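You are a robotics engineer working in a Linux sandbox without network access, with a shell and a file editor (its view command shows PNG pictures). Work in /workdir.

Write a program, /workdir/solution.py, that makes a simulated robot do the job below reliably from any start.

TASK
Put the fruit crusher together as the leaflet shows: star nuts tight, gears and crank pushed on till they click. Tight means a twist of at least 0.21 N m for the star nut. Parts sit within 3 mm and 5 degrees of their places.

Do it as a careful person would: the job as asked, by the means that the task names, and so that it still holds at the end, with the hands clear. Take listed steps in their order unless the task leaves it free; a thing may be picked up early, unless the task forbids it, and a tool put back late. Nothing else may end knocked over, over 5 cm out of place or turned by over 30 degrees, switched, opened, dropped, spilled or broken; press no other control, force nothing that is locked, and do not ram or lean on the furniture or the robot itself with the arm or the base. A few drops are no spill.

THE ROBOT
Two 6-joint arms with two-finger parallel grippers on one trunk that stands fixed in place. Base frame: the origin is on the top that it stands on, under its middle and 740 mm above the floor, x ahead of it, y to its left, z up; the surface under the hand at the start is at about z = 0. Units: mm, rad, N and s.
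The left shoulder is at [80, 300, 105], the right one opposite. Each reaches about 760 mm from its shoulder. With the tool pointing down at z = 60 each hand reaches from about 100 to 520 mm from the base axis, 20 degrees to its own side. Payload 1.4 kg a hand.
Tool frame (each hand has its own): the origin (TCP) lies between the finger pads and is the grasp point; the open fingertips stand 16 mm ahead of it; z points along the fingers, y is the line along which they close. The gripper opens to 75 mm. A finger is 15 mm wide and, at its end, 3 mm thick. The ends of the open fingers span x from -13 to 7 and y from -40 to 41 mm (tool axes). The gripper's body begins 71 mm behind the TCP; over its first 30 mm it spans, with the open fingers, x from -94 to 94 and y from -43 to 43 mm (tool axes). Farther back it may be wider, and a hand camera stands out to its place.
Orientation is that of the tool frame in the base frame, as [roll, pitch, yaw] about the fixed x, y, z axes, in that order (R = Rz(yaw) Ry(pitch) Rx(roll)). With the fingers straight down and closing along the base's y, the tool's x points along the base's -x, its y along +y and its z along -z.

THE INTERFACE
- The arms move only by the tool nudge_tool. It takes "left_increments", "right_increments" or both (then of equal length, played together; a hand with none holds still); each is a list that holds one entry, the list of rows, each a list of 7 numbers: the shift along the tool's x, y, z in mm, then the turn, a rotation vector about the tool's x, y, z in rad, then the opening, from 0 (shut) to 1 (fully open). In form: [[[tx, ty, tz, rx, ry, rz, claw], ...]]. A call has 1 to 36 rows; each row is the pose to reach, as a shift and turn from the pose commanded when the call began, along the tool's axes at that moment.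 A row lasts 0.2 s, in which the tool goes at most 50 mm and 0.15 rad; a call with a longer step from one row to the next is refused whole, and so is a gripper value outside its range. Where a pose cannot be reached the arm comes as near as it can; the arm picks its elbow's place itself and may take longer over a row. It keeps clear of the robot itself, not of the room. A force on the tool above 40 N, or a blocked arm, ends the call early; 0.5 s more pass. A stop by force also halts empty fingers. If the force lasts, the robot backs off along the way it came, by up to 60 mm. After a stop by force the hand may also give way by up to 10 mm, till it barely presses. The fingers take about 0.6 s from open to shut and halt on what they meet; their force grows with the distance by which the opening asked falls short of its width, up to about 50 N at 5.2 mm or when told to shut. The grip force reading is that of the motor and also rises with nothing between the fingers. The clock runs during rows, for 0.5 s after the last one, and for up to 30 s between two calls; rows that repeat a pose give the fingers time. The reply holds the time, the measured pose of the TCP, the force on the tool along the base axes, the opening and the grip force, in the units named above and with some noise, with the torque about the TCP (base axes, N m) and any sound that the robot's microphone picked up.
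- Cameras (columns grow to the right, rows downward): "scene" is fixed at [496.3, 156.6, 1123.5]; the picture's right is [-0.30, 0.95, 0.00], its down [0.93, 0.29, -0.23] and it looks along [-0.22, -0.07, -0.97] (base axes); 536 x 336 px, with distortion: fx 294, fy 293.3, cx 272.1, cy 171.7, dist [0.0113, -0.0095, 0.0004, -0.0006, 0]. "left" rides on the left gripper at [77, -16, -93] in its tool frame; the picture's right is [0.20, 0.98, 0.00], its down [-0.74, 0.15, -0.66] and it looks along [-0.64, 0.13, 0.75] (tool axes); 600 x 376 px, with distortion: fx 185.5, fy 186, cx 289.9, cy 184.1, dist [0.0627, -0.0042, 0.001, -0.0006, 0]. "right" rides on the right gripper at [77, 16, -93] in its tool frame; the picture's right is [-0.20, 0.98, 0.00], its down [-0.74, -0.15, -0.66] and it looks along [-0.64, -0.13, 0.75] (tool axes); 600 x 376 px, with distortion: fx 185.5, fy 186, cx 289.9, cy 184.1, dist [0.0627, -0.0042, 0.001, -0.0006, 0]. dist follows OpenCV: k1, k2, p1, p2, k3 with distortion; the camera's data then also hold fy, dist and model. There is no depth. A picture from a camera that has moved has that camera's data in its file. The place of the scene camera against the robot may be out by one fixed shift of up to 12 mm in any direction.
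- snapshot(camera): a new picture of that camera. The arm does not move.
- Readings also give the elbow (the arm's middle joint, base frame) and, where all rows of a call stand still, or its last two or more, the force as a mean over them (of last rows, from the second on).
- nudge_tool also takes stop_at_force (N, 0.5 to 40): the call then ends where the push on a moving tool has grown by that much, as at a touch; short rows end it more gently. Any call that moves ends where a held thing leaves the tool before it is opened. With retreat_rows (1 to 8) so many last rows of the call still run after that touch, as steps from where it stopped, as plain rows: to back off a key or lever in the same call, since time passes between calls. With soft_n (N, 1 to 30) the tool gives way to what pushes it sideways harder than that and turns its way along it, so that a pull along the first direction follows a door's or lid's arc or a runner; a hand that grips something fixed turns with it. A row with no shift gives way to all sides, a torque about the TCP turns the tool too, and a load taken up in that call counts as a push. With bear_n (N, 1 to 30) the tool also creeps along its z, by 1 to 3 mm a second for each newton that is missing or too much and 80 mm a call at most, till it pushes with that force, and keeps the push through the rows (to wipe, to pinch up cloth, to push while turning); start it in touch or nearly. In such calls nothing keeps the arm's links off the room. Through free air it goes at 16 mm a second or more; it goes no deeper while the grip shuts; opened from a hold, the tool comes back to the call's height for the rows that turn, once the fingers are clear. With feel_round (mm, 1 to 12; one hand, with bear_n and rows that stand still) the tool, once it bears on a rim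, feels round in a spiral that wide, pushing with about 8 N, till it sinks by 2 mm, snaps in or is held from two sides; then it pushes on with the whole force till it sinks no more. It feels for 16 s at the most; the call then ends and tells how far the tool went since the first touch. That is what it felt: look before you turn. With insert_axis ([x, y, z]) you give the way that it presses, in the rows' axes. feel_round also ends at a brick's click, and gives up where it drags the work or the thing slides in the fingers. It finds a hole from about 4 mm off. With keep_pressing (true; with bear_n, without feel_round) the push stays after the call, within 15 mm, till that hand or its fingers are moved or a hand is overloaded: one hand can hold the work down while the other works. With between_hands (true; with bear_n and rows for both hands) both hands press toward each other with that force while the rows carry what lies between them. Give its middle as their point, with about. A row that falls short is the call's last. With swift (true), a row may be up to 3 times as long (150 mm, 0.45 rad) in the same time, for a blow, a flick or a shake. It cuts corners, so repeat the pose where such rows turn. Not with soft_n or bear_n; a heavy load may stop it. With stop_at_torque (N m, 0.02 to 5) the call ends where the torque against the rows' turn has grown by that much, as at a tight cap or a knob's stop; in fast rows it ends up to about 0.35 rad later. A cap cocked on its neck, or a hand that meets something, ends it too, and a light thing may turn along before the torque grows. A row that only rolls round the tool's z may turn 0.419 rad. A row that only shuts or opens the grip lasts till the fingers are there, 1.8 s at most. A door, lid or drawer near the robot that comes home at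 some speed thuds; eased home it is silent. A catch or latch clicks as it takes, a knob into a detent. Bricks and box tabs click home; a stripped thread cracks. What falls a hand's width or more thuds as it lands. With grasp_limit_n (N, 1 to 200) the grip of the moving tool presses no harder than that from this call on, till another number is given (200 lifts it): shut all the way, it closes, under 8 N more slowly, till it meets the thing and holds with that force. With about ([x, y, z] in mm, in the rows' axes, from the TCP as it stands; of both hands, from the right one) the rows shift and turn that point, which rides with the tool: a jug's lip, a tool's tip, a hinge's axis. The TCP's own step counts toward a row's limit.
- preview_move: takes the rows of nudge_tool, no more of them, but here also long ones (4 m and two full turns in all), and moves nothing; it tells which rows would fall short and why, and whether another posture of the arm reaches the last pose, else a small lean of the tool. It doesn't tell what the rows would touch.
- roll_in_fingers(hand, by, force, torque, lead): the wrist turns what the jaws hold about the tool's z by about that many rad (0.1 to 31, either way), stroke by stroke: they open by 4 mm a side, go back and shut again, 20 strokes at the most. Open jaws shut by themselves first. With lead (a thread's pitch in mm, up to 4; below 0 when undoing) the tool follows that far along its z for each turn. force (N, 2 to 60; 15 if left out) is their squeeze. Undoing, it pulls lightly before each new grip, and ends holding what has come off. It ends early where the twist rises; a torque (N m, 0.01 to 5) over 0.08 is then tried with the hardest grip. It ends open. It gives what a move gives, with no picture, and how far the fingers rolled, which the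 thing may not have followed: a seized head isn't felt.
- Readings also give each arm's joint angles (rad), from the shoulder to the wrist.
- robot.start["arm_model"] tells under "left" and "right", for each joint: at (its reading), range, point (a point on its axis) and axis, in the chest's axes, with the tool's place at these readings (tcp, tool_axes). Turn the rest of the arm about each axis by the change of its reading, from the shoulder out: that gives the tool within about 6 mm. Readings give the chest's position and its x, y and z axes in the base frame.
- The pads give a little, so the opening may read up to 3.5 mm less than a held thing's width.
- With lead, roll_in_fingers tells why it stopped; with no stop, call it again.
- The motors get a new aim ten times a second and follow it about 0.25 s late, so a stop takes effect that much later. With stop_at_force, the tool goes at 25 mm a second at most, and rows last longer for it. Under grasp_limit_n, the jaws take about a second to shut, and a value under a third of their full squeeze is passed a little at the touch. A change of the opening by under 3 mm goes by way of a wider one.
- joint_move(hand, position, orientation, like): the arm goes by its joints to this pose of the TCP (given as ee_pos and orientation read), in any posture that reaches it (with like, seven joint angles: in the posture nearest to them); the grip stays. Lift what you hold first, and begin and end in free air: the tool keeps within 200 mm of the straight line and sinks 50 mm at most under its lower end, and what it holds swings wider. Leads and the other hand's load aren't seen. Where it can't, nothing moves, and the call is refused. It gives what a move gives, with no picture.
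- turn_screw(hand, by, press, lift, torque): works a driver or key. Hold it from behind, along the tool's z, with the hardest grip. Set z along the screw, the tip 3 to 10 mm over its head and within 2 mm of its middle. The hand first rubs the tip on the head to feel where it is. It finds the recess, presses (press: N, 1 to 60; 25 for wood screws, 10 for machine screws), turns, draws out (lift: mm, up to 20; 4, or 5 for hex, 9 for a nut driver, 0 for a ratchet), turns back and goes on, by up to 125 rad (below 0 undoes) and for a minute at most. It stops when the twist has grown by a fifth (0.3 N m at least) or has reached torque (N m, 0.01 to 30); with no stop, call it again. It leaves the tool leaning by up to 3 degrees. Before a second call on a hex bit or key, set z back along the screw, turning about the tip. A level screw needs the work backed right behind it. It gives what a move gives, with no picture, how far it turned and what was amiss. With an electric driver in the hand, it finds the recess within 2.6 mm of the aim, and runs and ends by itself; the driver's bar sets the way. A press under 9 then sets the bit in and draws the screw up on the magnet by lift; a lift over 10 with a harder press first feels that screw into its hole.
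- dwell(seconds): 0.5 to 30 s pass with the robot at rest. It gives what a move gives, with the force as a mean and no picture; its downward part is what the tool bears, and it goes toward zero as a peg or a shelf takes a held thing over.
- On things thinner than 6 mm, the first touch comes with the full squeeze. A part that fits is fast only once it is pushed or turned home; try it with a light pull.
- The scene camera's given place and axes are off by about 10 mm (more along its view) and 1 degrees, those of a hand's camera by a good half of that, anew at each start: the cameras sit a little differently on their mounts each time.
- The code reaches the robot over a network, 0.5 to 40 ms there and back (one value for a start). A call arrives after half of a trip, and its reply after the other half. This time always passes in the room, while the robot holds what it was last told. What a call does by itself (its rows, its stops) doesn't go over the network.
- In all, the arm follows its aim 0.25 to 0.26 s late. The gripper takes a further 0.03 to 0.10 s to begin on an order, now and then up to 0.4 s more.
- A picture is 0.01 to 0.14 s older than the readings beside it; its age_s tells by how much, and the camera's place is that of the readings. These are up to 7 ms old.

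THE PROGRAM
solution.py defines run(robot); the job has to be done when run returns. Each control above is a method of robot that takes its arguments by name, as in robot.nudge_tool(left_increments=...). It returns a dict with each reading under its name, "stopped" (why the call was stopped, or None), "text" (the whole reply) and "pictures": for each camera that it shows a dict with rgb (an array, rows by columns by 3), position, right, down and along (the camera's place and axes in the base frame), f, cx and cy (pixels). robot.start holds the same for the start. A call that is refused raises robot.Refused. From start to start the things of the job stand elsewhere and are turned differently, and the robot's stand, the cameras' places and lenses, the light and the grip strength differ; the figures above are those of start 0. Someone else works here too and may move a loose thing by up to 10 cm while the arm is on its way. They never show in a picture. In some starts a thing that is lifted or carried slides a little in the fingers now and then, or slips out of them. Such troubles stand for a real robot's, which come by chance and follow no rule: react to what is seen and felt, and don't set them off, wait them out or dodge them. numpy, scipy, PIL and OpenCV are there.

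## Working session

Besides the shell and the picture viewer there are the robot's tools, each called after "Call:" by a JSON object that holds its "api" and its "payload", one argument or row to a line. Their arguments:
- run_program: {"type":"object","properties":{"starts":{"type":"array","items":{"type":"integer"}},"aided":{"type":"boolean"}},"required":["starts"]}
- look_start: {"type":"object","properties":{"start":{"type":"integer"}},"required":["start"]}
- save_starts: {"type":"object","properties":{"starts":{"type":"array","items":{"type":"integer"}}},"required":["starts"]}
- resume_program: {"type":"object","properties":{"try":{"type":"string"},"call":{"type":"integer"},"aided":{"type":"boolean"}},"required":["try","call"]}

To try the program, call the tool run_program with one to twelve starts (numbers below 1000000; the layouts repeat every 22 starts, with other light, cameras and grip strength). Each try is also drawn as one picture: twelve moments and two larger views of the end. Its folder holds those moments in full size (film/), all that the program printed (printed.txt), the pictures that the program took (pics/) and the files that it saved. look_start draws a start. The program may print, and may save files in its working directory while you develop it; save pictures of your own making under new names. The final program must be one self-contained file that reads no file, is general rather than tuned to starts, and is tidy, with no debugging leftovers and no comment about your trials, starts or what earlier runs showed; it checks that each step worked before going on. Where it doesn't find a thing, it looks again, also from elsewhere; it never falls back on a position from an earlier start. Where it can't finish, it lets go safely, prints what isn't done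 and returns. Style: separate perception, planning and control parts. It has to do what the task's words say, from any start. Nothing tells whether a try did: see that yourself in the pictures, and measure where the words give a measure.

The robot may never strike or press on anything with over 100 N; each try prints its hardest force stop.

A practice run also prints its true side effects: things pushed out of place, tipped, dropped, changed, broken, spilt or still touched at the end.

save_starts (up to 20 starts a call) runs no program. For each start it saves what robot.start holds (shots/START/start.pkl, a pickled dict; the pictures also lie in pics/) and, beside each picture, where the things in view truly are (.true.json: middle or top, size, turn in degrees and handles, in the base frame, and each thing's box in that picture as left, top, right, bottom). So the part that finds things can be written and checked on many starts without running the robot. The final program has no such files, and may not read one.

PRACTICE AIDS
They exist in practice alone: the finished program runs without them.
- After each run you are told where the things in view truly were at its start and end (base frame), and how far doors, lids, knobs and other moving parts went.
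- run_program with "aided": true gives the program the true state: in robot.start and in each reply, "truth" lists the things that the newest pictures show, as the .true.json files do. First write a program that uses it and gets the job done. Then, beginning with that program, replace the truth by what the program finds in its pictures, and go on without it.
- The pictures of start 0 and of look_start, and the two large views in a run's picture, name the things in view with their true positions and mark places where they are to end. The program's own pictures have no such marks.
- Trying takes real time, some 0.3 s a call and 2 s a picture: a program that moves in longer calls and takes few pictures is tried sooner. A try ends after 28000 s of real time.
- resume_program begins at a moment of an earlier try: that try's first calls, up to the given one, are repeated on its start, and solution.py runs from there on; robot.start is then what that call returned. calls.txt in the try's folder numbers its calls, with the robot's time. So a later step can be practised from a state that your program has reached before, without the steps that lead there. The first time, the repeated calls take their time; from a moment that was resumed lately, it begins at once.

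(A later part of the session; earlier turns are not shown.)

```bash
cd /workdir/src; cat j_finding.py i_eyes.py
```

```text
# ======================================================================
# Perception III: finding things that may lie anywhere
# ======================================================================

CELL = 3.0
KIND_GROUPS = {(FRAME,): ("green",), (BLACK_ROLLER,): ("black",), (HOPPER, DISH, WHITE_ROLLER): ("white", "grey"),
               (CRANK,): ("red",), (NUT, BLACK_GEAR): ("black",), (BEARING,): ("brass",), (WHITE_GEAR,): ("white",)}
LYING_FLAT = spread((20, 20, 0.4), (0.4, 0.4, 15))


class Guess(Thing):
    """That a thing of some kind lies at some place: a belief of its own, with what each picture says to it."""

    def __init__(self, kind, placed, covariance):
        super().__init__(Belief(), kind)
        self.put(None, placed, covariance)
        self.sightings = {}

    @property
    def support(self):
        return sum(min(s.share, s.length / 150)
                   * max(min(s.score - LIKELY_FIT, max(s.tint - 0.12, s.edges - 0.72)), -0.15)
                   for s in self.sightings.values())

    @property
    def is_seen_from_two_sides(self):
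        rays = np.array([unit(picture.pose[:3, 3] - self.middle) for picture, sighting in self.sightings.items()
                         if sighting.score > LIKELY_FIT and sighting.share > 0.5])
        return len(rays) > 1 and (rays @ rays.T).min() < math.cos(15 * DEG)

    def is_like(self, other):
        if self.kind is other.kind and self.kind.drive_end:
            return norm((self.pose - other.pose)[:3, 3]) < 5 and abs(self.pose[:3, 2] @ other.pose[:3, 2]) > 0.96
        return (self.kind is other.kind and norm(self.middle - other.middle) < 5
                and self.kind.angle_between(self.pose, other.pose) < 16 * DEG)


class Finder:
    """Gathers pictures, guesses from each what lies where, and weighs each guess in all the others."""

    CONVINCING, LEAD = 0.25, 0.06

    def __init__(self, eyes):
        self.eyes, self.world = eyes, eyes.world
        self.album, self.guesses, self.challenged, self.studied = [], [], [], 0

    def __enter__(self):
        self.unknowns = len(self.world.belief.unknowns)
        return self

    def __exit__(self, *_):
        self.world.belief.keep_first(self.unknowns)

    def add(self, picture):
        picture.camera = picture.camera.frozen()
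        self.album.append(picture)

    def missing(self, kind):
        return [thing for thing in self.world.things if thing.kind is kind and not thing.known]

    def patches(self, picture, tints, height):
        """The middles and areas of tinted patches that no known thing explains, the largest first."""
        xs, ys = np.arange(*WORK_AREA[0], CELL), np.arange(*WORK_AREA[1], CELL)
        points = grid(xs, ys, height)
        seen = apply(inverse(picture.pose), points)
        colours = picture.colours(picture.project(seen).reshape(len(xs), len(ys), 2))
        tinted = np.max([picture.likeness(colours, tint) for tint in tints], axis=0).ravel() > 0.5
        rays = unit(picture.pose[:3, 3] - points)
        tinted &= rays[:, 2] > 0.4
        if "white" in tints:
            tinted &= (points - rays * height / rays[:, 2:])[:, 0] < self.world.board.middle[0] + TABLE_FRONT
        covers = self.eyes.covers(picture) + [(STAND, inverse(picture.pose))]
        tinted[tinted] = picture.in_sight(seen[tinted], covers, margin=4.0)
        mask = cv2.morphologyEx(tinted.reshape(len(xs), len(ys)).astype(np.uint8), cv2.MORPH_CLOSE, np.ones((3, 3)))
        _, _, stats, middles = cv2.connectedComponentsWithStats(mask)
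        patches = [(np.array([xs[0] + CELL * row, ys[0] + CELL * column, height]), CELL ** 2 * cells)
                   for (column, row), cells in zip(middles[1:], stats[1:, cv2.CC_STAT_AREA])]
        return sorted(patches, key=lambda patch: -patch[1])[:14]

    def hints(self, overview):
        """Where the scene camera shows something that is tinted like a missing thing."""
        return [spot for kinds, tints in KIND_GROUPS.items() for spot, area in self.patches(overview, tints, 22.0)
                if any(self.missing(kind) and kind.patch_area[0] < area < kind.patch_area[1] for kind in kinds)]

    def wishes(self, hints):
        """Points to look at, and how much each is wished for: hints and guesses most, and where a thing last was."""
        cells = grid(np.arange(*WORK_AREA[0], 40) + 20, np.arange(*WORK_AREA[1], 40) + 20, 22)
        points = np.vstack([cells, *hints])
        wishes = np.array([np.clip((110 - self.world.beyond_board(point)[0]) / 80, 0.03, 1) for point in points])
        wishes[len(cells):] *= 15
        for shape, placed in self.world.bodies():
            wishes *= np.linalg.norm((points - apply(placed, shape.middle))[:, :2], axis=1) > shape.radius / 2
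            wishes *= in_the_open([(shape, placed)], apply(placed, shape.middle) + 2000 * Z, points)
        places = [thing.middle * (1, 1, 0) + 22 * Z for thing in self.world.things if thing.was_known and not thing.known]
        for place in places:
            wishes *= 1 + 6 * (np.linalg.norm(points - place, axis=1) < 120)
        spots = [(place, 60) for place in places]
        for guess in self.guesses:
            ends = apply(guess.pose, guess.shape.middle + np.outer(SIGNS, guess.shape.high - guess.shape.middle) / 2)
            spots += [(end * (1, 1, 0) + 22 * Z, 150 * min(guess.support, 0.3)) for end in ends]
        points, wishes = np.vstack([points, *(spot for spot, _ in spots)]), np.r_[wishes, [wish for _, wish in spots]]
        return points[wishes > 0], wishes[wishes > 0]

    def ways_to_lie(self, kind, spot):
        """The poses that a thing can have at a spot, and how freely it may depart from them."""
        step = np.clip(12 / kind.shape.radius, 10 * DEG, 30 * DEG)
        halves = [PI / (kind.symmetry if abs(rest[2, 2]) > 0.99 else 1) for rest in kind.rests]
        turns = [rot_z(yaw) @ rest for rest, half in zip(kind.rests, halves) for yaw in np.arange(-half, half - 0.01, step)]
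        beyond, outward = self.world.beyond_board(spot)
        if kind is FRAME or abs(beyond) > min(kind.shape.radius + 8, 45):
            level = BOARD_TOP if kind is FRAME or beyond < 0 else 0.0
            return [kind.standing(t, *spot[:2], level) for t in turns], spread((3, 3, 0.4), (0.4, 0.4, step / 3 / DEG))
        poses = [kind.standing(t, *spot[:2], BOARD_TOP if beyond < 2 else 0.0) for t in turns]
        for tilt in (10, 20, 30) if kind.round else (20,):
            leaning = turn(np.cross(Z, outward) * tilt * DEG * min(30 / kind.shape.radius, 1))
            poses += [kind.standing(leaning @ t, *spot[:2], 1.0) for t in turns]
        lean = min(150 / kind.shape.radius, 6)
        return poses, spread(4, (lean, lean, step / 3 / DEG))

    def weigh(self, guess, picture):
        """Lets a picture speak for or against a guess, and refine it."""
        if norm(picture.pose[:3, 3] - guess.middle) > 420 and guess.kind is not FRAME:
            return
        view = copy.copy(picture)
        anchor = self.world.frame if self.world.frame.known else picture.camera
        error = self.world.belief.covariance_of(picture.camera.jacobian_from(anchor))
        view.camera = Body(guess.belief, None, picture.pose, error)
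        sighting = self.eyes.sight(view, guess)
        if sighting.share > 0.3:
            guess.sightings[picture] = sighting
            if sighting.seen:
                self.eyes.accept(view, guess, guess.shape, sighting, guess.kind.round)

    def rough_scores(self, evidence, shape, placed, offsets):
        """How well the shape fits when shifted by each offset, times the share of it that shows; and that share."""
        picture = evidence.picture
        back = inverse(picture.pose)
        contour = Contour(picture, shape, back @ placed, picture.covers, most=70)
        if len(contour.pixels) < 12:
            return np.zeros(len(offsets)), 0.0
        blur = np.clip(shape.radius / 35 * picture.focal[0] / norm(apply(back @ placed, shape.middle)), 1.2, 3.2)
        points = apply(back @ placed, contour.edges.points) + (offsets @ back[:3, :3].T)[:, None]
        return contour.share * evidence.scores(contour, picture.project(points), round(2 * blur) / 2 + 0.2), contour.share

    def guesses_at(self, pictures, kind, spot):
        """The likeliest ways for a thing of this kind to lie near a spot, each weighed in the first of the pictures."""
        reach = kind.patch_offset
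        steps = np.linspace(-reach, reach, 2 * int(reach / max(2.3, kind.shape.radius / 22) + 1) + 1)
        offsets, rough, guesses = grid(steps, steps, 0), [], []
        poses, covariance = self.ways_to_lie(kind, spot)
        maps = [picture.evidence_round(spot, kind.shape.radius + reach) for picture in pictures]
        for placed in poses:
            scores, shares = map(sum, zip(*(self.rough_scores(evidence, kind.shape, placed, offsets) for evidence in maps)))
            rough.append(((scores.max() + 0.15) / (shares + 0.6), moved(placed, offsets[scores.argmax()])))
        for _, placed in sorted(rough, key=lambda pair: -pair[0]):
            if sum(guess.pose[2, :3] @ placed[2, :3] > 0.7 for guess in guesses) >= 1 + 5 // len(kind.rests) or len(guesses) > 8:
                continue
            guesses.append(Guess(kind, placed, covariance + spread(np.array([1, 1, 0]) * (1.5 + kind.shape.radius / 30), 0)))
            self.weigh(guesses[-1], pictures[0])
            if len(guesses) > 2 and max(guess.support for guess in guesses) < -0.04:
                break
        return guesses

    def pursue(self, picture, kind, spot, helpers):
        """Adds to the guesses what a picture, with so many others, suggests at a spot; each is weighed in all."""
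        others = [other for other in self.album if other is not picture]
        qualities = view_quality(np.array([other.pose for other in self.album]), spot, self.world.bodies())
        others.sort(key=lambda other: -qualities[self.album.index(other)])
        helpers = [other for other in others[:helpers] if qualities[self.album.index(other)] > 0.1]
        for guess in sorted(self.guesses_at([picture] + helpers, kind, spot), key=lambda guess: -guess.support)[:5]:
            if guess.support > 0 and not any(guess.is_like(other) for other in self.guesses):
                for other in others:
                    if guess.support > -0.1:
                        self.weigh(guess, other)
                self.guesses.append(guess)

    def is_sure(self, guess):
        """Whether the pictures bear a guess out, and better than any other for the same place."""
        rivals = [other.support for other in self.guesses if other.overlaps(guess) and not other.is_like(guess)]
        return (guess.support > self.CONVINCING and guess.is_seen_from_two_sides
                and guess.support > max(rivals, default=0) + self.LEAD * (len(guess.sightings) < 6))

    def adopt(self, guess):
        """Takes a guess for one of the missing things of its kind; these lie level unless something props them."""
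        thing, level = self.missing(guess.kind)[0], guess.kind.at_rest(guess.pose, self.world.ground(guess.middle))
        thing.put(None, level, LYING_FLAT)
        unlevel = max(abs(thing.middle[2] - guess.middle[2]) / 3, guess.kind.angle_between(level, guess.pose) / (7 * DEG))
        if unlevel > (1 if self.world.straddles_edge(guess) else 3):
            thing.put(None, guess.pose, spread(10, 10))
        for picture, sighting in guess.sightings.items():
            if sighting.score > LIKELY_FIT:
                self.eyes.accept(picture, thing, thing.shape, sighting, thing.kind.round)
        self.eyes.tell_ends_apart(thing, guess.sightings)

    def challenge(self, guess):
        """Seeks other ways for the thing to lie at a guess's place, in the pictures that show it best."""
        pictures = sorted(guess.sightings, key=lambda picture: -guess.sightings[picture].length)
        for picture in pictures[:2 * (len(guess.kind.rests) > 1)]:
            self.pursue(picture, guess.kind, guess.middle, 0)
        reversed_guess = Guess(guess.kind, turned(guess.pose, PI * Z, guess.pose[:3, 3]), spread((2, 2, 0.4), (0.4, 0.4, 2)))
        if not guess.kind.drive_end and not any(reversed_guess.is_like(other) for other in self.guesses):
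            for picture in pictures:
                self.weigh(reversed_guess, picture)
            self.guesses.append(reversed_guess)
        self.challenged.append(guess.middle)

    def settle(self, forced=False):
        """Takes the guesses that have become sure into the world, and drops those that cannot hold."""
        for guess in sorted(self.guesses, key=lambda guess: -guess.support):
            if guess.support > self.CONVINCING and all(norm(guess.middle - place) > 15 for place in self.challenged):
                self.challenge(guess)
        for guess in sorted(self.guesses, key=lambda guess: -guess.support):
            if guess.support < 0 or not self.missing(guess.kind) or not self.world.has_room(guess):
                self.guesses.remove(guess)
            elif self.is_sure(guess) or forced and guess.support > self.CONVINCING / 2:
                self.adopt(guess)
                self.guesses.remove(guess)

    def leads(self, pictures, kinds):
        """The patches in the pictures that may be things of these kinds, the most promising first."""
        leads, least = [], min(kind.patch_area[0] for kind in kinds)
        for picture in pictures:
            leads += [(view_quality(picture.pose[None], spot)[0] * min(area / least, 4), picture, spot, area)
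                      for spot, area in self.patches(picture, KIND_GROUPS[kinds], 22.0) if area > least]
        return [lead[1:] for lead in sorted(leads, key=lambda lead: -lead[0]) if lead[0] > 0.25]

    def study(self):
        """Goes through the pictures that are new."""
        new, self.studied = self.album[self.studied:], len(self.album)
        for guess, picture in itertools.product(self.guesses, new):
            self.weigh(guess, picture)
        for kinds in (kinds for kinds in KIND_GROUPS if any(map(self.missing, kinds))):
            tried = []
            for picture, spot, area in self.leads(new, kinds):
                found = [thing for thing in self.world.things if thing.known and thing.kind in kinds]
                tries = sum(norm(spot - other) < 25 for other in tried)
                if tries < 3 and all(norm(spot - thing.middle) > 0.9 * thing.shape.radius for thing in found):
                    tried.append(spot)
                    for kind in filter(self.missing, kinds):
                        if kind.patch_area[0] < area < kind.patch_area[1]:
                            self.pursue(picture, kind, spot, 2 * (tries == 1))
                    self.settle()
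        self.settle()
# ======================================================================
# Perception II: looking at things that are roughly known
# ======================================================================

OPEN_FINGERS = open_fingers_shape()


class Eyes:
    def __init__(self, robot, world):
        self.robot, self.world, self.rng = robot, world, np.random.default_rng(0)
        self.board_hues = {}
        given = robot.start["pictures"]["scene"]
        axes = np.column_stack([given["right"], given["down"], given["along"]])
        self.scene_camera = Body(world.belief, None, pose(Rotation.from_matrix(axes).as_matrix(), given["position"]),
                                 spread((11, 11, 18), 0.8))

    def overview(self):
        """A new picture of the scene camera."""
        picture = Picture(self.robot.snapshot(camera="scene")["pictures"]["scene"], self.scene_camera)
        picture.covers = [(shape, inverse(picture.pose) @ placed)
                          for hand in self.world.hands for shape, placed in hand.bodies()]
        self.gauge_light(picture)
        return picture

    def picture(self, hand):
        """A new picture of a hand's camera."""
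        picture = Picture(self.robot.snapshot(camera=hand.name)["pictures"][hand.name], hand.camera)
        bodies = hand.bodies()[:3] + self.world.other(hand).bodies()
        picture.covers = [(shape, inverse(hand.camera.pose) @ placed) for shape, placed in bodies]
        self.gauge_light(picture)
        return picture

    def covers(self, picture, but=None):
        back = inverse(picture.pose)
        return picture.covers + [(shape, back @ placed) for shape, placed in self.world.bodies(but)]

    def gauge_light(self, picture):
        """Finds the colour that the bare board has in the picture."""
        board = self.world.board
        grid = np.stack(np.meshgrid(np.arange(-140, 141, 20), np.arange(-400, 401, 20), 0), -1).reshape(-1, 3)
        points = apply(inverse(picture.pose) @ board.pose, grid)
        points = points[picture.in_sight(points, self.covers(picture), margin=6.0)]
        colours = self.board_hues.setdefault(picture.camera, [])
        if len(points) > 12 or not colours:
            pixels = picture.project(points)[None] if len(points) > 12 else self.rng.random((1, 500, 2)) * picture.size
            colours.append(np.median(picture.colours(pixels)[0], axis=0))
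        hue = np.median([colour / colour[1] for colour in colours], axis=0)
        picture.board_colour = hue * math.sqrt(colours[-1][1] * np.median([colour[1] for colour in colours]))

    def sight(self, picture, thing, slack=0.0, twist=np.zeros(6), seek=True, tint_weight=TINT_WEIGHT):
        """Fits the thing near where it is believed to be, or a twist away; slack is a covariance to search beyond that."""
        covariance = thing.belief.covariance_of(thing.jacobian_from(picture.camera))
        covariance = 1.5 * covariance + slack + thing.about_middle(spread(0.3, 0.2))
        return fit_shape(picture, thing.shape, inverse(picture.pose) @ thing.pose @ from_twist(twist), covariance,
                         self.covers(picture, thing), self.rng if seek else None, tint_weight)

    def follow(self, picture, thing, slack=None, enough=SURE_FIT):
        """Learns from the picture where the thing is, and returns the sighting.

        If it fits less than enough where it should be, it is sought as far around as the covariance slack;
        since glare may hide a tint, that is tried by the edges alone too.
        """
        sought, nearest = (self.sight(picture, thing, seek=seek) for seek in (True, False))
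        sighting = nearest if nearest.score > sought.score - 0.03 else sought
        if slack is not None and sighting.score < enough and sighting.length > 20:
            twists = self.rng.multivariate_normal(np.zeros(6), slack, 20) * np.linspace(0, 1.3, 20)[:, None]
            other = max((self.sight(picture, thing, slack / 4, twist, tint_weight=TINT_WEIGHT * (count % 3 != 1))
                         for count, twist in enumerate(twists)),
                        key=lambda s: s.score * (s.length > 0.6 * sighting.length))
            if other.score > max(sighting.score + 0.12, GOOD_FIT + 0.05) and other.length > 40:
                self.world.belief.loosen(thing, slack)
                sighting = other
        if sighting.seen:
            self.accept(picture, thing, thing.shape, sighting, thing.kind.round)
            self.tell_ends_apart(thing, {picture: sighting})
        return sighting

    def check_loose_things(self, picture, but=None):
        """Forgets the things that the picture should show lying about, and does not."""
        for thing in self.world.things:
            if thing.kind.grips and thing.known and not thing.parent and thing is not but:
                if norm(thing.middle - picture.pose[:3, 3]) < 400:
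                    sighting = self.sight(picture, thing)
                    self.tell_ends_apart(thing, {picture: sighting})
                    if sighting.score < POOR_FIT and sighting.share > 0.6 and sighting.length > 60:
                        thing.forget()

    def tell_ends_apart(self, thing, sightings):
        """The pictures of a loose roller vote on which end of it is the drive end."""
        if thing.kind.drive_end and not thing.parent:
            for (picture, sighting), sign in itertools.product(sightings.items(), SIGNS):
                if sighting.seen:
                    placed = sighting.placed @ rot_x(PI * (sign < 0))
                    end = fit_shape(picture, thing.kind.drive_end, placed, spread(0.4, 0.3),
                                    self.covers(picture, thing) + [(BARREL, placed)], self.rng)
                    thing.votes += sign * (end.edges - 0.3) * min(end.length / 60, 1)
            if thing.votes < 0:
                thing.put(None, thing.pose @ rot_x(PI), spread((2, 2, 0.5), (0.5, 0.5, 2)))
                thing.votes = -thing.votes

    def accept(self, picture, body, shape, sighting, is_round=False):
        """Takes a sighting into the belief, allowing for errors that all of its edges share."""
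        middle = apply(sighting.placed, shape.middle)
        pixel, reach = norm(middle) / picture.focal[0], min(shape.radius, norm(middle) / 2)
        across = math.hypot(0.1, 0.15 * pixel)
        shared = spread((across, across, across * max(norm(middle) / reach, 1)), across / reach / DEG)
        to_body = adjoint(inverse(sighting.placed) @ axes_pose(middle, X, middle))
        shared = to_body @ shared @ to_body.T + is_round * np.diag([0, 0, 0, 0, 0, 1.0])
        damping = np.linalg.inv(np.eye(6) + sighting.information @ shared)

        def pull():
            residual = to_twist(inverse(body.pose) @ picture.pose @ sighting.placed)
            return damping @ (sighting.information @ residual + sighting.pull)

        body.belief.fuse(body.jacobian_from(picture.camera), damping @ sighting.information, pull)

    def find_own_fingers(self, hand, picture):
        """Finds how the camera sits on the hand, from the open fingers in its picture."""
        covariance = self.world.belief.covariance_of(hand.tool.jacobian_from(hand.camera))
        expected = inverse(hand.camera.local)
        sighting = max((fit_shape(picture, OPEN_FINGERS, expected, 1.5 * covariance, [], self.rng) for _ in range(3)),
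                       key=lambda s: s.score)
        if sighting.score > 0.45:
            self.accept(picture, hand.tool, OPEN_FINGERS, sighting)
        return sighting
```

```bash
cd /workdir/src; cat g_world.py; sed -n 60,170p f_belief.py; for s in 2 3; do cat /tmp/mk_$s.txt; done
```

```text
# ======================================================================
# The world as the robot believes it to be
# ======================================================================

WORK_AREA = ((80, 560), (-620, 700))


def about_middle(shape, room_pose, covariance):
    """The covariance of a shape's twist, from one in the room's axes about its middle."""
    a = adjoint(shift(*shape.middle) @ pose(room_pose[:3, :3].T))
    return a @ covariance @ a.T


class Thing(Body):
    def __init__(self, belief, kind):
        super().__init__(belief, None, np.eye(4), np.zeros((6, 6)))
        self.kind, self.shape, self.known, self.was_known = kind, kind.shape, False, False
        self.newly_lost, self.votes = False, 0.0

    @property
    def middle(self):
        return apply(self.pose, self.shape.middle)

    def put(self, parent, room_pose, covariance):
        """The covariance is given in the room's axes."""
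        super().put(parent, room_pose, about_middle(self.shape, room_pose, covariance))
        self.known = self.was_known = True

    def forget(self):
        """The thing's pose is kept only as the place where it was last seen."""
        self.put(None, self.pose, np.zeros((6, 6)))
        self.known, self.newly_lost, self.votes = False, True, 0.0

    def overlaps(self, other):
        if norm(self.middle - other.middle) > self.shape.radius + other.shape.radius:
            return False
        small, large = sorted((self, other), key=lambda thing: thing.shape.radius)
        points = apply(inverse(large.pose) @ small.pose, small.shape.skin(small.shape.radius / 8))
        return large.shape.outside_by(points).min() < -2.5 or norm(self.middle - other.middle) < small.shape.radius / 2

    def about_middle(self, covariance):
        """The covariance of the thing's twist, from one in the room's axes."""
        return about_middle(self.shape, self.pose, covariance)

    def about_parent(self, covariance):
        """The covariance of the thing's twist, from one in its parent's axes."""
        a = adjoint(inverse(self.local))
        return a @ covariance @ a.T


class Hand(Linkage):
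    """An arm with its gripper."""

    def __init__(self, belief, chest, name):
        super().__init__(belief, chest, SIDES[name])
        self.name, self.camera_shape = name, camera_shape(SIDES[name])
        self.gap, self.held, self.grip, self.gripped_gap = FULL_GAP, None, None, 0.0

    def fingers(self, tool, gap):
        return [(finger, tool @ shift(y=sign * gap / 2)) for finger, sign in zip(FINGERS, SIGNS)]

    @property
    def parked(self):
        return sweep(self.motors, PARKED) <= 60

    @property
    def has_lost_part(self):
        return bool(self.held) and self.gap < 0.4 * self.gripped_gap

    def grip_slack(self, millimetres, degrees):
        """The covariance of a shift of the held part between the pads, which leave it play mostly along themselves."""
        across = degrees * (0.1 if self.held.kind.small and self.grip.mounts else 0.4)
        spin = spread(0, (0, 0, degrees * (self.held.kind in (NUT, CRANK))))
        return self.held.about_parent(spread(millimetres * np.array([1, 0.2, 1]), (across, degrees, across))) + spin

    def bodies(self, motors=None):
        """The shapes of the whole arm, each with its pose, as it stands or at other joint angles."""
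        motors = self.motors if motors is None else motors
        tool, links = self.tool_at(motors), self.links_at(motors)
        return (self.fingers(tool, self.gap) + [(PALM, tool), (self.camera_shape, tool)]
                + [(shape, links[k]) for k, shape in LINK_SHAPES.items()])


class World:
    def __init__(self):
        self.belief = Belief()
        chest = Body(self.belief, None, shift(z=105) @ rot_y(-1 * DEG), spread((5, 4, 3.5), (0.6, 1.0, 1.8)))
        self.hands = [Hand(self.belief, chest, name) for name in SIDES]
        self.things = []
        self.board, self.frame = self.add(BOARD), self.add(FRAME)
        self.board.local = shift(330, 0, BOARD_TOP)

    def add(self, kind):
        self.things.append(Thing(self.belief, kind))
        return self.things[-1]

    @property
    def unseen_height(self):
        """How high the things may stand whose places are not known."""
        return max((BOARD_TOP + thing.kind.height for thing in self.things if not thing.known), default=0.0)

    def bodies(self, but=None):
        """The shapes of the known things on the board, each with its pose."""
        return [(thing.shape, thing.pose) for thing in self.things if thing.known and thing not in (but, self.board)]

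    def other(self, hand):
        return self.hands[hand is self.hands[0]]

    def holder(self, thing):
        return next((hand for hand in self.hands if hand.held is thing), None)

    def beyond_board(self, point):
        """How far a point lies beyond the board's nearest edge, and the way out over that edge."""
        local = apply(inverse(self.board.pose), point)[:2]
        beyond = np.abs(local) - self.board.shape.high[:2]
        return beyond.max(), self.board.pose[:3, beyond.argmax()] * np.sign(local[beyond.argmax()])

    def straddles_edge(self, thing):
        beyond = [self.beyond_board(corner)[0] for corner in apply(thing.pose, thing.shape.corners)]
        return min(beyond) < -1 and max(beyond) > 1

    def ground(self, point):
        return BOARD_TOP if not self.board.known or self.beyond_board(point)[0] < 0 else 0.0

    def has_room(self, thing):
        """Whether a thing stays out of the known ones."""
        return not any(thing.overlaps(other) for other in self.things if other.known and other is not self.board)
    def correct(self, change):
        self.values = self.values + change


class Body:
    """A pose on a parent (None is the room), known up to a small twist in its own axes."""

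    def __init__(self, belief, parent, local, covariance):
        self.belief, self.parent, self.local = belief, parent, local
        belief.add(self, covariance)

    @property
    def pose(self):
        return self.parent.pose @ self.local if self.parent else self.local

    def correct(self, change):
        self.local = self.local @ from_twist(change)

    def jacobian(self):
        """How the body moves in the room with each of the belief's errors."""
        jacobian = self.parent.jacobian() if self.parent else np.zeros((6, len(self.belief.covariance)))
        jacobian[:, self.index] += adjoint(self.pose)
        return jacobian

    def jacobian_from(self, other):
        """How the body moves against another one, in its own axes."""
        return adjoint(inverse(self.pose)) @ (self.jacobian() - other.jacobian())

    def frozen(self):
        """A body that stays where this one is now, and shares its present error."""
        jacobian = adjoint(inverse(self.pose)) @ self.jacobian()
        shared = jacobian @ self.belief.covariance
        twin = Body(self.belief, None, self.pose, shared @ jacobian.T)
        self.belief.covariance[twin.index, :-6], self.belief.covariance[:-6, twin.index] = shared, shared.T
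        return twin

    def put(self, parent, room_pose, covariance):
        """Forgets the earlier pose."""
        self.parent, self.local = parent, inverse(parent.pose) @ room_pose if parent else room_pose
        self.belief.loosen(self, covariance, keep=0.0)


class Linkage:
    """Where an arm truly is, from the angles that its motors read."""

    SAG = np.array([0, 0.9, 1.0, 6.5, 22, 0]) * 1e-3
    PLAY = np.array([2.8, 0.5, 0.4, 0.4, 1.0, 1.3]) * 1e-3
    WOBBLE = np.array([1.5, 1.2, 1.2, 2.0, 2.0, 2.0]) * 1e-3

    def __init__(self, belief, chest, side):
        self.belief, self.side = belief, side
        self.foot = Body(belief, chest, inverse(chest.local) @ shift(*arm_foot(side)), spread(1.2, 0.15))
        self.offsets = Offsets(belief, np.array([14, 14, 14, 55, 28, 38]) * 1e-3)
        self.wobble = Offsets(belief, self.WOBBLE)
        self.motors, self.bend = None, np.zeros(6)
        self.tool = Body(belief, self, shift(0.5, 0, 1.5), spread(0.8, 0.15))
        self.camera = Body(belief, self.tool, camera_mount(side), spread((4, 4, 6.5), 0.5))

    def read(self, motors, direction):
        """New motor angles; direction is the way each joint is being pulled, from -1 to 1."""
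        if self.motors is not None:
            travel = np.abs(motors - self.motors).max()
            keep = math.exp(-travel / 0.5) * (0.95 if travel > 0.003 else 1.0)
            self.wobble.values = self.wobble.values * keep
            self.belief.loosen(self.wobble, np.diag(self.WOBBLE ** 2) * (1 - keep ** 2), keep)
        self.motors = motors
        self.bend = self.SAG * gravity_torques(self.side, motors) - self.PLAY * direction

    @property
    def errors(self):
        return self.offsets.values + self.wobble.values + self.bend

    @property
    def base(self):
        return self.foot.pose @ shift(*-arm_foot(self.side))

    @property
    def pose(self):
        return self.base @ forward(self.side, self.motors + self.errors)

    def jacobian(self):
        jacobian = self.foot.jacobian()
        screws = adjoint(self.base) @ joint_screws(self.side, self.motors + self.errors)
        jacobian[:, self.offsets.index] += screws
        jacobian[:, self.wobble.index] += screws
        return jacobian

    def room(self, motors):
        """How far the joints are from the ends of their useful ranges, both as they are read and truly."""
        return np.minimum(joint_room(motors), joint_room(motors + self.errors) + 0.02)

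    def eased(self, tool):
        """The tool's pose, leaned about the TCP by as much as the wrist needs to reach it."""
        for _ in range(4):
            motors = self.motors_for(tool)
            excess = motors[3] + max(self.errors[3] - 0.02, 0) - JOINT_HIGH[3] + 0.03
            if excess > 0:
                tool = turned(tool, -1.3 * excess * self.links_at(motors)[3][:3, 1], tool[:3, 3])
        return tool

    def links_at(self, motors):
        base = self.base
        return [base @ link for link in link_poses(self.side, motors + self.errors)]

    def tool_at(self, motors):
        return self.base @ forward(self.side, motors + self.errors) @ self.tool.local

    def motors_for(self, tool):
        return backward(self.side, inverse(self.base) @ tool @ inverse(self.tool.local)) - self.errors
```

```bash
cd /workdir/runs; grep -l "frame is not where\|frame is nowhere" */printed.txt; for f in $(grep -l "frame is not where\|frame is nowhere" */printed.txt); do echo $f; grep -c "frame is" $f; done; ls | tail -15
```

```text
023_start26/printed.txt
023_start26/printed.txt
9
022_start5
022_start6
022_start9
023_start12
023_start15
023_start17
023_start19
023_start24
023_start25
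023_start26
023_start27
023_start30
023_start32
023_start38
023_start7
```

```bash
sleep 200; for s in 2 3 4 18 14 9; do echo "--- $s"; cat /tmp/mk_$s.txt 2>/dev/null | cut -c1-170; done
```

```text
--- 2
The fruit crusher is put together.
clock 951 cpu 101 {'calls': 496, 'pics': 124}
2 0.0 == pulp dish right lies [250. -40. 30.] grip [-0.1 -0.5 -0.9] [63.9 3.6 38.8] final [234.8 106.4 81.1] [-0.1 0.5 -0.9] 7.1 cpu1
2 14.0 == pulp dish right held [249.9 -40.1 59.5] grip [-0.1 -0.5 -0.9] [63.9 3.6 38.8] final [234.8 106.4 81.1] [-0.1 0.5 -0.9] 6.3 cpu1
2 50.7 NUDGE left [ 0. -1. 0.] z [ 0.2 -0.2 -1. ] x [-1. -0.3 -0.1] cpu3
2 76.8 NUDGE right [1. 0. 0.] z [ 0.2 0.3 -0.9] x [ 0.1 -0.9 -0.3] cpu4
2 106.9 == bearing right lies [149. 2. 17.] grip [-0.3 0. -1. ] [-6.5 0. 25.8] rest [194.4 -64.7 37.8] [-0.2 -0.1 -1. ] 10.0 cpu19
2 121.4 == bearing right held [148.9 1.9 46.5] grip [-0.3 -0. -1. ] [-6.5 0. 25.8] rest [194.4 -64.7 37.8] [-0.2 -0.1 -1. ] 9.4 cpu21
2 131.2 == bearing left lies [200. -61.5 29. ] grip [ 0. -0.1 -1. ] [ 0. 4.8 21.9] final [307.2 166.2 102.9] [ 0.1 -0. -1. ] 5.0 cpu32
2 146.1 == bearing left held [199.4 -61.7 58.4] grip [-0. -0.1 -1. ] [ 0. 4.9 21.8] final [307.1 166.2 102.8] [ 0.1 -0. -1. ] 4.6 cpu32
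2 167.3 == bearing right lies [ 468. -293. 29.] grip [ 0. 0. -1.] [ 0. 5. 21.5] rest [ 355.7 -165.7 33.5] [ 0. 0. -1.] 9.5 cpu44
2 183.6 == bearing right held [ 468. -293. 58.4] grip [-0. -0. -1.] [ 0. 4.9 21.9] rest [ 355.7 -165.8 33.9] [ 0. -0. -1.] 10.2 cpu46
2 193.0 == bearing left lies [ 360. -168.3 29. ] grip [ 0. -0.6 -0.8] [ 0. 3.8 21.9] final [264.2 166.2 102.9] [ 0.6 -0. -0.8] 5.6 cpu54
2 208.1 == bearing left held [ 360.1 -168.4 58.6] grip [ 0. -0.6 -0.8] [-0. 3.8 21.8] final [264.2 166.2 102.8] [ 0.6 -0. -0.8] 4.8 cpu54
2 227.8 == bearing right lies [ 469. -133. 29.] grip [ 0. 0.4 -0.9] [ 0. -6.8 21.7] final [305.2 53.9 102.7] [ 0.4 -0. -0.9] 5.5 cpu61
2 242.5 == bearing right held [ 468.9 -133. 58.4] grip [ 0. 0.4 -0.9] [-0. -6.9 21.7] final [305.1 53.9 102.7] [ 0.4 -0. -0.9] 4.7 cpu62
2 260.2 == bearing right lies [525. 55. 9.] grip [-0.8 0. -0.6] [15.8 0. 17.8] rest [ 446.9 -111.8 35.1] [ 0.5 0.3 -0.8] 15.6 cpu68
2 275.6 == bearing right held [524.9 55. 38.4] grip [-0.8 -0. -0.6] [16.1 -0. 17.6] rest [ 446.6 -111.9 35. ] [ 0.5 0.3 -0.8] 11.3 cpu73
2 288.0 == bearing right lies [ 460. -104.2 29. ] grip [ 0. 0.4 -0.9] [ 0. 5.3 29. ] final [273.3 53.9 110. ] [ 0.4 -0. -0.9] 5.5 cpu75
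2 298.7 == bearing right held [ 460. -104.2 58.2] grip [-0. 0.4 -0.9] [ 0. 5.3 29.5] final [273.3 53.8 110.5] [ 0.4 -0. -0.9] 5.0 cpu75
2 318.0 == white roller left lies [214. 309. 32.] grip [ 0. -1. 0.] [0. 6. 5.] final [311. 115. 100.5] [ 0.2 0. -1. ] 3.9 cpu77
2 336.3 == white roller left held [213.9 309. 61.7] grip [-0. -1. -0.] [0. 6. 5.] final [311. 115. 100.5] [ 0.2 -0. -1. ] 4.1 cpu77
2 354.4 == black roller left lies [299. 300. 32.] grip [ 0. -1. -0.3] [ 0. 10.1 7.8] final [262.9 117.8 112.4] [ 0.5 -0.3 -0.8] 8.3 cpu80
2 366.6 == black roller left held [298.9 300. 61.6] grip [ 0. -1. -0.3] [-0. 10.1 7.8] final [262.9 117.8 112.4] [ 0.5 -0.3 -0.8] 6.9 cpu81
2 385.5 == hopper left lies [ 264. -275. 46.] grip [ 0.5 -0.3 -0.8] [-4.2 64.7 61.2] final [285.8 174.7 177.5] [ 0.5 -0.3 -0.8] 4.2 cpu82
2 400.3 == hopper left held [ 264.1 -275.2 76.1] grip [ 0.5 -0.3 -0.8] [-4.2 64.7 61.1] final [285.8 174.7 177.4] [ 0.5 -0.3 -0.8] 4.1 cpu82
2 418.0 == star nut left lies [132. 511. 12.] grip [ 0. 0.4 -0.9] [ 0. 1.8 23.7] final [196.8 110. 142. ] [ 0.4 -0. -0.9] 3.4 cpu85
2 435.5 == star nut left held [132. 510.8 41.6] grip [-0. 0.4 -0.9] [-0. 1.8 23.7] final [196.8 110. 142. ] [ 0.4 0. -0.9] 4.2 cpu85
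2 592.1 == star nut left lies [357. 468. 24.] grip [ 0. -0.3 -1. ] [ 0. 5.2 21.3] final [380. 111.3 139.6] [ 0.2 -0.1 -1. ] 4.4 cpu91
2 605.5 == star nut left held [356.9 468. 53.5] grip [-0. -0.3 -1. ] [ 0. 5.1 21.3] final [380. 111.3 139.6] [ 0.2 -0.1 -1. ] 4.5 cpu92
2 770.4 == white gear left lies [375. -48. 22.] grip [ 0. 0.4 -0.9] [ 0. -3.7 26.5] final [311.1 204.5 98.1] [ 0.1 -0.9 -0.4] 6.5 cpu94
2 782.0 == white gear left held [375. -47.9 51.4] grip [-0. 0.4 -0.9] [-0. -3.7 26.4] final [311. 204.4 98.1] [ 0.1 -0.9 -0.4] 6.3 cpu95
2 816.5 == black gear left lies [501. 210. 20.] grip [ 0. 0.7 -0.7] [ 0. -7.1 24.9] final [264.5 202.9 100.7] [ 0.4 -0.7 -0.6] 8.8 cpu96
2 835.8 == black gear left held [501. 210. 49.7] grip [-0. 0.7 -0.7] [-0. -7.1 24.9] final [266.2 202.9 101.4] [ 0.2 -0.7 -0.7] 7.8 cpu97
2 864.8 == crank left lies [467. 448. 43.] grip [ 0. 0. -1.] [ 1. 0. 21.5] rest [455.7 370.2 35.1] [ 0. 0.2 -1. ] 9.9 cpu99
2 883.5 == crank left held [467. 448. 72.7] grip [ 0. -0. -1.] [ 1. -0. 21.5] rest [455.7 370.2 35.1] [ 0. 0.2 -1. ] 10.8 cpu100
2 895.9 == crank left lies [455.7 341.7 37.8] grip [ 0.4 0. -0.9] [-6.3 0. 23. ] final [310.4 221. 100.7] [ 0.1 -0.9 -0.4] 6.3 cpu100
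2 909.1 == crank left held [455.6 341.7 67.2] grip [ 0.4 -0. -0.9] [-6.3 -0. 23. ] final [310.4 221. 100.7] [ 0.1 -0.9 -0.4] 6.4 cpu101
--- 3
The fruit crusher is put together.
clock 933 cpu 90 {'calls': 467, 'pics': 119}
3 0.0 == pulp dish right lies [250. -90. 30.] grip [-0.1 -0.5 -0.9] [63.9 3.6 38.8] final [234.8 56.4 81.1] [-0.1 0.5 -0.9] 7.1 cpu1
3 14.0 == pulp dish right held [249.9 -90.1 59.5] grip [-0.1 -0.5 -0.9] [63.9 3.6 38.8] final [234.8 56.4 81.1] [-0.1 0.5 -0.9] 6.3 cpu2
3 46.8 NUDGE left [ 0. -1. 0.] z [ 0.2 -0.2 -1. ] x [-1. -0.3 -0.1] cpu3
3 70.2 NUDGE right [1. 0. 0.] z [ 0.2 0.3 -0.9] x [ 0.1 -0.9 -0.3] cpu5
3 97.7 == bearing left lies [471. 183. 29.] grip [ 0. -0.1 -1. ] [ 0. 4.8 21.9] final [307.2 116.2 102.9] [ 0.1 -0. -1. ] 5.1 cpu13
3 107.3 == bearing left held [471. 183. 58.4] grip [ 0. -0.1 -1. ] [ 0. 4.8 21.8] final [307.2 116.2 102.8] [ 0.1 -0. -1. ] 4.7 cpu13
3 127.5 == bearing right lies [ 481. -314. 29.] grip [ 0. -0.6 -0.8] [ 0. 3.8 21.9] final [264.2 116.2 102.9] [ 0.6 -0. -0.8] 5.7 cpu21
3 144.7 == bearing right held [ 480.8 -314. 58.4] grip [ 0. -0.6 -0.8] [ 0. 3.8 21.8] final [264.2 116.2 102.8] [ 0.6 0. -0.8] 4.9 cpu22
3 164.0 == bearing right lies [ 478. -103. 29.] grip [ 0. -0.3 -1. ] [ 0. 5.8 21.9] final [306.2 3.9 102.9] [ 0.3 -0. -1. ] 5.2 cpu29
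3 179.8 == bearing right held [ 477.9 -103. 58.7] grip [ 0. -0.3 -1. ] [ 0. 5.7 21.9] final [306.3 3.9 102.9] [ 0.3 -0. -1. ] 4.7 cpu30
3 199.3 == bearing right lies [147. -28. 9.] grip [-0.9 0. -0.5] [16.2 0. 22. ] rest [204.3 -92.6 36.8] [-0.4 0.3 -0.9] 24.7 cpu37
3 214.7 == bearing right held [147.1 -28.2 38. ] grip [-0.9 -0. -0.5] [16.6 0. 22. ] rest [ 432.5 -337.9 39.4] [ 0.4 0.6 -0.7] 15.8 cpu43
3 233.6 == bearing right lies [ 440. -325. 29.] grip [ 0. -0.1 -1. ] [ 0. 4.8 21.9] final [263.2 3.9 102.9] [ 0.1 -0. -1. ] 5.7 cpu43
3 243.3 == bearing right held [ 440.2 -324.5 58.4] grip [-0. -0.1 -1. ] [ 0. 5.1 21.8] final [262.9 3.9 102.8] [ 0.1 -0. -1. ] 5.3 cpu44
3 261.8 == white roller left lies [214. 259. 32.] grip [ 0. -1. 0.] [0. 6. 5.] final [311. 65. 100.5] [ 0.2 0. -1. ] 3.8 cpu44
3 276.5 == white roller left held [213.9 259.1 61.7] grip [ 0. -1. -0.] [0. 6. 5.] final [311. 65. 100.5] [ 0.2 -0. -1. ] 4.1 cpu45
3 295.0 == black roller left lies [299. 250. 32.] grip [ 0. -1. -0.3] [ 0. 10.1 7.8] final [262.9 67.8 112.4] [ 0.5 -0.3 -0.8] 8.3 cpu48
3 308.4 == black roller left held [298.9 250. 61.6] grip [ 0. -1. -0.3] [-0. 10.1 7.7] final [262.9 67.7 112.4] [ 0.5 -0.3 -0.8] 6.9 cpu49
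3 325.9 == hopper right lies [ 304. -298. 46.] grip [-0.3 -0.3 -0.9] [53.1 5.2 61.6] final [236.9 54.8 177.9] [ 0.3 0.3 -0.9] 3.7 cpu50
3 341.6 == hopper right held [ 303.9 -298. 75.6] grip [-0.3 -0.3 -0.9] [53. 5.2 61.6] final [237. 54.8 177.9] [ 0.3 0.3 -0.9] 4.1 cpu50
3 358.5 == star nut left lies [371. 451. 24.] grip [ 0. 0.3 -1. ] [ 0. 2.6 23.4] final [197.6 60. 141.7] [ 0.3 -0. -1. ] 3.4 cpu57
3 374.6 == star nut left held [370.9 451. 53.5] grip [-0. 0.3 -1. ] [-0. 2.6 23.4] final [197.6 60. 141.7] [ 0.3 0. -1. ] 4.2 cpu57
3 552.2 == star nut left lies [216. 576. 12.] grip [ 0. -0.5 0.9] [0. 3.9 4.7] rest [215. 467.9 33.1] [ 0.6 -0.4 -0.7] 17.2 cpu68
3 562.9 == star nut left held [215.8 575.9 41.5] grip [ 0. -0.5 0.9] [-0. 3.9 4.7] rest [215. 467.9 33.1] [ 0.6 -0.4 -0.7] 15.8 cpu78
3 573.7 == star nut left lies [220. 465. 26.2] grip [ 0. -0.9 -0.5] [ 0. 6.3 16.5] rest [222.1 461.3 32.9] [-0.3 0.6 -0.8] 10.0 cpu81
3 585.5 == star nut left held [219.8 465. 55.8] grip [ 0. -0.9 -0.5] [ 0. 6.3 16.6] rest [222.1 461.3 32.9] [-0.3 0.6 -0.8] 10.8 cpu83
3 597.8 == star nut left lies [220. 465. 23.5] grip [ 0. -0.3 -1. ] [ 0. 5.2 21.3] final [380. 61.3 139.6] [ 0.2 -0.1 -1. ] 4.5 cpu85
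3 606.9 == star nut left held [219.9 464.9 53.1] grip [ 0. -0.3 -1. ] [-0. 5.1 21.3] final [380. 61.3 139.6] [ 0.2 -0.1 -1. ] 4.5 cpu85
3 781.0 == white gear left lies [460. 84. 22.] grip [ 0. 0.4 -0.9] [ 0. -3.7 26.5] final [312.9 154.5 98.1] [-0.1 -0.9 -0.4] 6.4 cpu87
3 792.1 == white gear left held [459.8 84. 51.4] grip [-0. 0.4 -0.9] [-0. -3.4 26.5] final [312.9 154.5 97.9] [-0.1 -0.9 -0.4] 6.1 cpu87
3 827.0 == black gear left lies [399. 320. 22.] grip [ 0. 0.4 -0.9] [ 0. -3.7 26.5] final [269.8 154.5 97.8] [-0.2 -0.9 -0.3] 6.9 cpu88
3 845.1 == black gear left held [398.9 320. 51.5] grip [-0. 0.4 -0.9] [-0. -3.7 26.4] final [269.8 154.4 97.8] [-0.2 -0.9 -0.3] 6.2 cpu89
3 873.1 == crank left lies [407. 172. 38.] grip [ 0.4 0. -0.9] [-6.3 0. 23. ] final [313.6 171. 100.7] [-0.1 -0.9 -0.4] 7.2 cpu89
3 891.0 == crank left held [406.9 172. 67.4] grip [ 0.4 -0. -0.9] [-6.3 0. 23. ] final [313.6 171. 100.7] [-0.1 -0.9 -0.4] 6.2 cpu90
--- 4
The fruit crusher is put together.
clock 976 cpu 117 {'calls': 494, 'pics': 124}
4 0.0 == pulp dish right lies [ 250. -190. 30.] grip [-0.1 0.3 -1. ] [64. -5.5 39.4] final [345.1 -45.5 81.7] [ 0.1 0.3 -1. ] 6.8 cpu1
4 14.0 == pulp dish right held [ 249.9 -190. 59.6] grip [-0.1 0.3 -1. ] [64. -5.5 39.4] final [345.1 -45.5 81.7] [ 0.1 0.3 -1. ] 6.5 cpu1
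4 52.1 NUDGE right [0. 1. 0.] z [ 0.2 0.2 -1. ] x [-1. 0.3 -0.1] cpu3
4 79.4 NUDGE left [-1. 0. 0.] z [ 0.1 0. -1. ] x [-1. 0. -0.1] cpu5
4 104.3 == bearing right lies [454. -82. 29.] grip [ 0. -0.3 -1. ] [ 0. 5.8 21.9] final [306.2 16.1 102.9] [ 0.3 -0. -1. ] 5.4 cpu12
4 118.1 == bearing right held [453.8 -82. 58.4] grip [-0. -0.3 -1. ] [ 0. 5.5 21.9] final [306.5 16.2 102.9] [ 0.3 -0. -1. ] 4.9 cpu13
4 137.8 == bearing right lies [ 375. -239. 29.] grip [ 0. -0.3 -1. ] [ 0. 5.8 21.9] final [262.2 16.1 102.9] [ 0.3 -0. -1. ] 5.3 cpu23
4 152.4 == bearing right held [ 374.8 -239. 58.5] grip [ 0. -0.3 -1. ] [ 0. 5.7 21.9] final [262.3 16.2 102.9] [ 0.3 -0. -1. ] 4.7 cpu23
4 171.5 == bearing right lies [ 513. -183. 17.] grip [ 0. -0.3 -1. ] [ 0. 5.8 21.9] final [306.2 -96.2 102.9] [ 0.3 -0. -1. ] 7.2 cpu33
4 186.9 == bearing right held [ 513. -183. 46.9] grip [-0. -0.3 -1. ] [ 0. 5.7 21.9] final [306.3 -96.1 102.9] [ 0.3 -0. -1. ] 4.6 cpu33
4 206.8 == bearing right lies [136. -13. 17.] grip [-0.3 0. -1. ] [-6.5 0. 25.8] rest [ 193.5 -190.1 37.8] [-0.3 0. -1. ] 10.8 cpu44
4 224.0 == bearing right held [136. -13.1 46.5] grip [-0.3 0. -1. ] [-6.5 0. 25.8] rest [ 193.5 -190.1 37.8] [-0.3 0. -1. ] 9.8 cpu49
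4 239.9 == bearing right lies [ 200. -190.1 29. ] grip [ 0. -0.3 -1. ] [ 0. 5.8 21.9] final [262.2 -96.2 102.9] [ 0.3 -0. -1. ] 5.2 cpu52
4 249.0 == bearing right held [ 199.9 -190.2 58.6] grip [ 0. -0.3 -1. ] [ 0. 5.8 21.9] final [262.2 -96.1 102.9] [ 0.3 -0. -1. ] 4.6 cpu53
4 270.5 == white roller left lies [214. 159. 32.] grip [ 0. -1. -0.3] [0. 6.7 8.9] final [310.8 -31.1 101.2] [ 0.2 -0.3 -1. ] 4.2 cpu54
4 283.1 == white roller left held [213.9 159.1 61.6] grip [-0. -1. -0.3] [0. 6.7 8.9] final [310.8 -31.1 101.2] [ 0.2 -0.3 -1. ] 4.1 cpu54
4 301.4 == black roller left lies [299. 150. 32.] grip [ 0. -1. -0.3] [ 0. 10.1 7.8] final [262.9 -32.2 112.4] [ 0.5 -0.3 -0.8] 8.2 cpu59
4 313.6 == black roller left held [298.8 150.1 61.5] grip [ 0. -1. -0.3] [-0. 10.1 7.6] final [262.9 -32.4 112.3] [ 0.5 -0.3 -0.8] 6.9 cpu59
4 330.1 == hopper right lies [ 347. -436. 46.] grip [-0.3 -0.3 -0.9] [ 5.2 64.9 61.6] final [ 284.8 -104.9 177.9] [ 0.3 0.3 -0.9] 3.8 cpu60
4 346.1 == hopper right held [ 346.9 -435.9 75.5] grip [-0.3 -0.3 -0.9] [ 5.2 64.9 61.6] final [ 284.8 -104.9 177.9] [ 0.3 0.3 -0.9] 4.1 cpu61
4 363.8 == star nut right lies [379. 121. 24.] grip [ 0. 0.6 -0.8] [ 0. -6. 20.4] final [189.8 -43. 138.7] [ 0.5 0.3 -0.8] 4.7 cpu66
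4 376.8 == star nut right held [379. 120.9 53.8] grip [ 0. 0.6 -0.8] [ 0. -5.7 20.5] final [190. -42.9 138.8] [ 0.5 0.3 -0.8] 4.5 cpu67
4 559.9 == star nut left lies [363. 279. 24.] grip [ 0. -0.5 -0.9] [ 0. 5.6 21.2] rest [460. 7.6 33.2] [ 0. -0.5 -0.9] 14.5 cpu79
4 576.4 == star nut left held [362.8 279. 53.5] grip [-0. -0.5 -0.9] [-0. 5.6 21.2] rest [460. 7.6 33.2] [-0. -0.5 -0.9] 15.3 cpu86
4 587.4 == star nut right lies [460. 2. 23.5] grip [ 0. -0.5 -0.9] [ 0. 5.6 21.2] rest [ 394.4 -211.5 33.2] [ 0.5 -0. -0.9] 9.9 cpu98
4 605.5 == star nut right held [459.9 2. 52.8] grip [ 0. -0.5 -0.9] [ 0. 5.6 21.2] rest [ 394.4 -211.5 33.2] [ 0.5 -0. -0.9] 10.6 cpu104
4 618.5 == star nut right lies [ 400. -211.5 23.5] grip [ 0. -0.3 -1. ] [ 0. 5.2 21.3] final [379.8 -40. 139.6] [ 0.3 -0. -1. ] 5.8 cpu107
4 625.4 == star nut right held [ 399.9 -211.5 53. ] grip [-0. -0.3 -1. ] [-0. 5.1 21.3] final [379.9 -40. 139.6] [ 0.3 -0. -1. ] 5.6 cpu107
4 816.9 == white gear left lies [502. 95. 19.] grip [ 0. 0.7 -0.7] [ 0. -7.1 24.9] final [308.5 52.9 100.7] [ 0.4 -0.7 -0.6] 9.8 cpu110
4 830.6 == white gear left held [502. 95. 48.8] grip [ 0. 0.7 -0.7] [ 0. -7.1 24.9] rest [453.9 133.7 36.9] [ 0.6 -0.4 -0.7] 12.6 cpu111
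4 841.4 == white gear left lies [460. 130.1 22. ] grip [ 0. 0.5 -0.9] [ 0. -6.5 26.3] final [308.8 54.3 100.2] [ 0.3 -0.9 -0.4] 8.1 cpu111
4 848.3 == white gear left held [460.1 130.1 51.7] grip [-0. 0.5 -0.9] [-0. -6.5 26.2] final [308.8 54.2 100.2] [ 0.2 -0.9 -0.4] 7.5 cpu112
4 879.9 == black gear left lies [356. 350. 22.] grip [ 0. 0.4 -0.9] [ 0. -3.3 25.5] final [268. 53.5 97.9] [ 0. -0.9 -0.4] 8.7 cpu113
4 894.5 == black gear left held [355.7 350. 51.5] grip [-0. 0.4 -0.9] [-0. -3.5 25.7] final [268. 53.7 98.1] [-0. -0.9 -0.4] 8.3 cpu113
4 925.8 == crank left lies [473. 310. 38.] grip [ 0.3 0. -1. ] [-1.8 0. 22.5] final [312.5 70.5 96.4] [-0.1 -1. -0.3] 9.7 cpu115
4 939.4 == crank left held [473.1 310.1 67.8] grip [ 0.3 0. -1. ] [-2. 0. 22.9] final [312.5 70.9 96.5] [-0.1 -1. -0.2] 8.7 cpu117
--- 18
--- 14
--- 9
```

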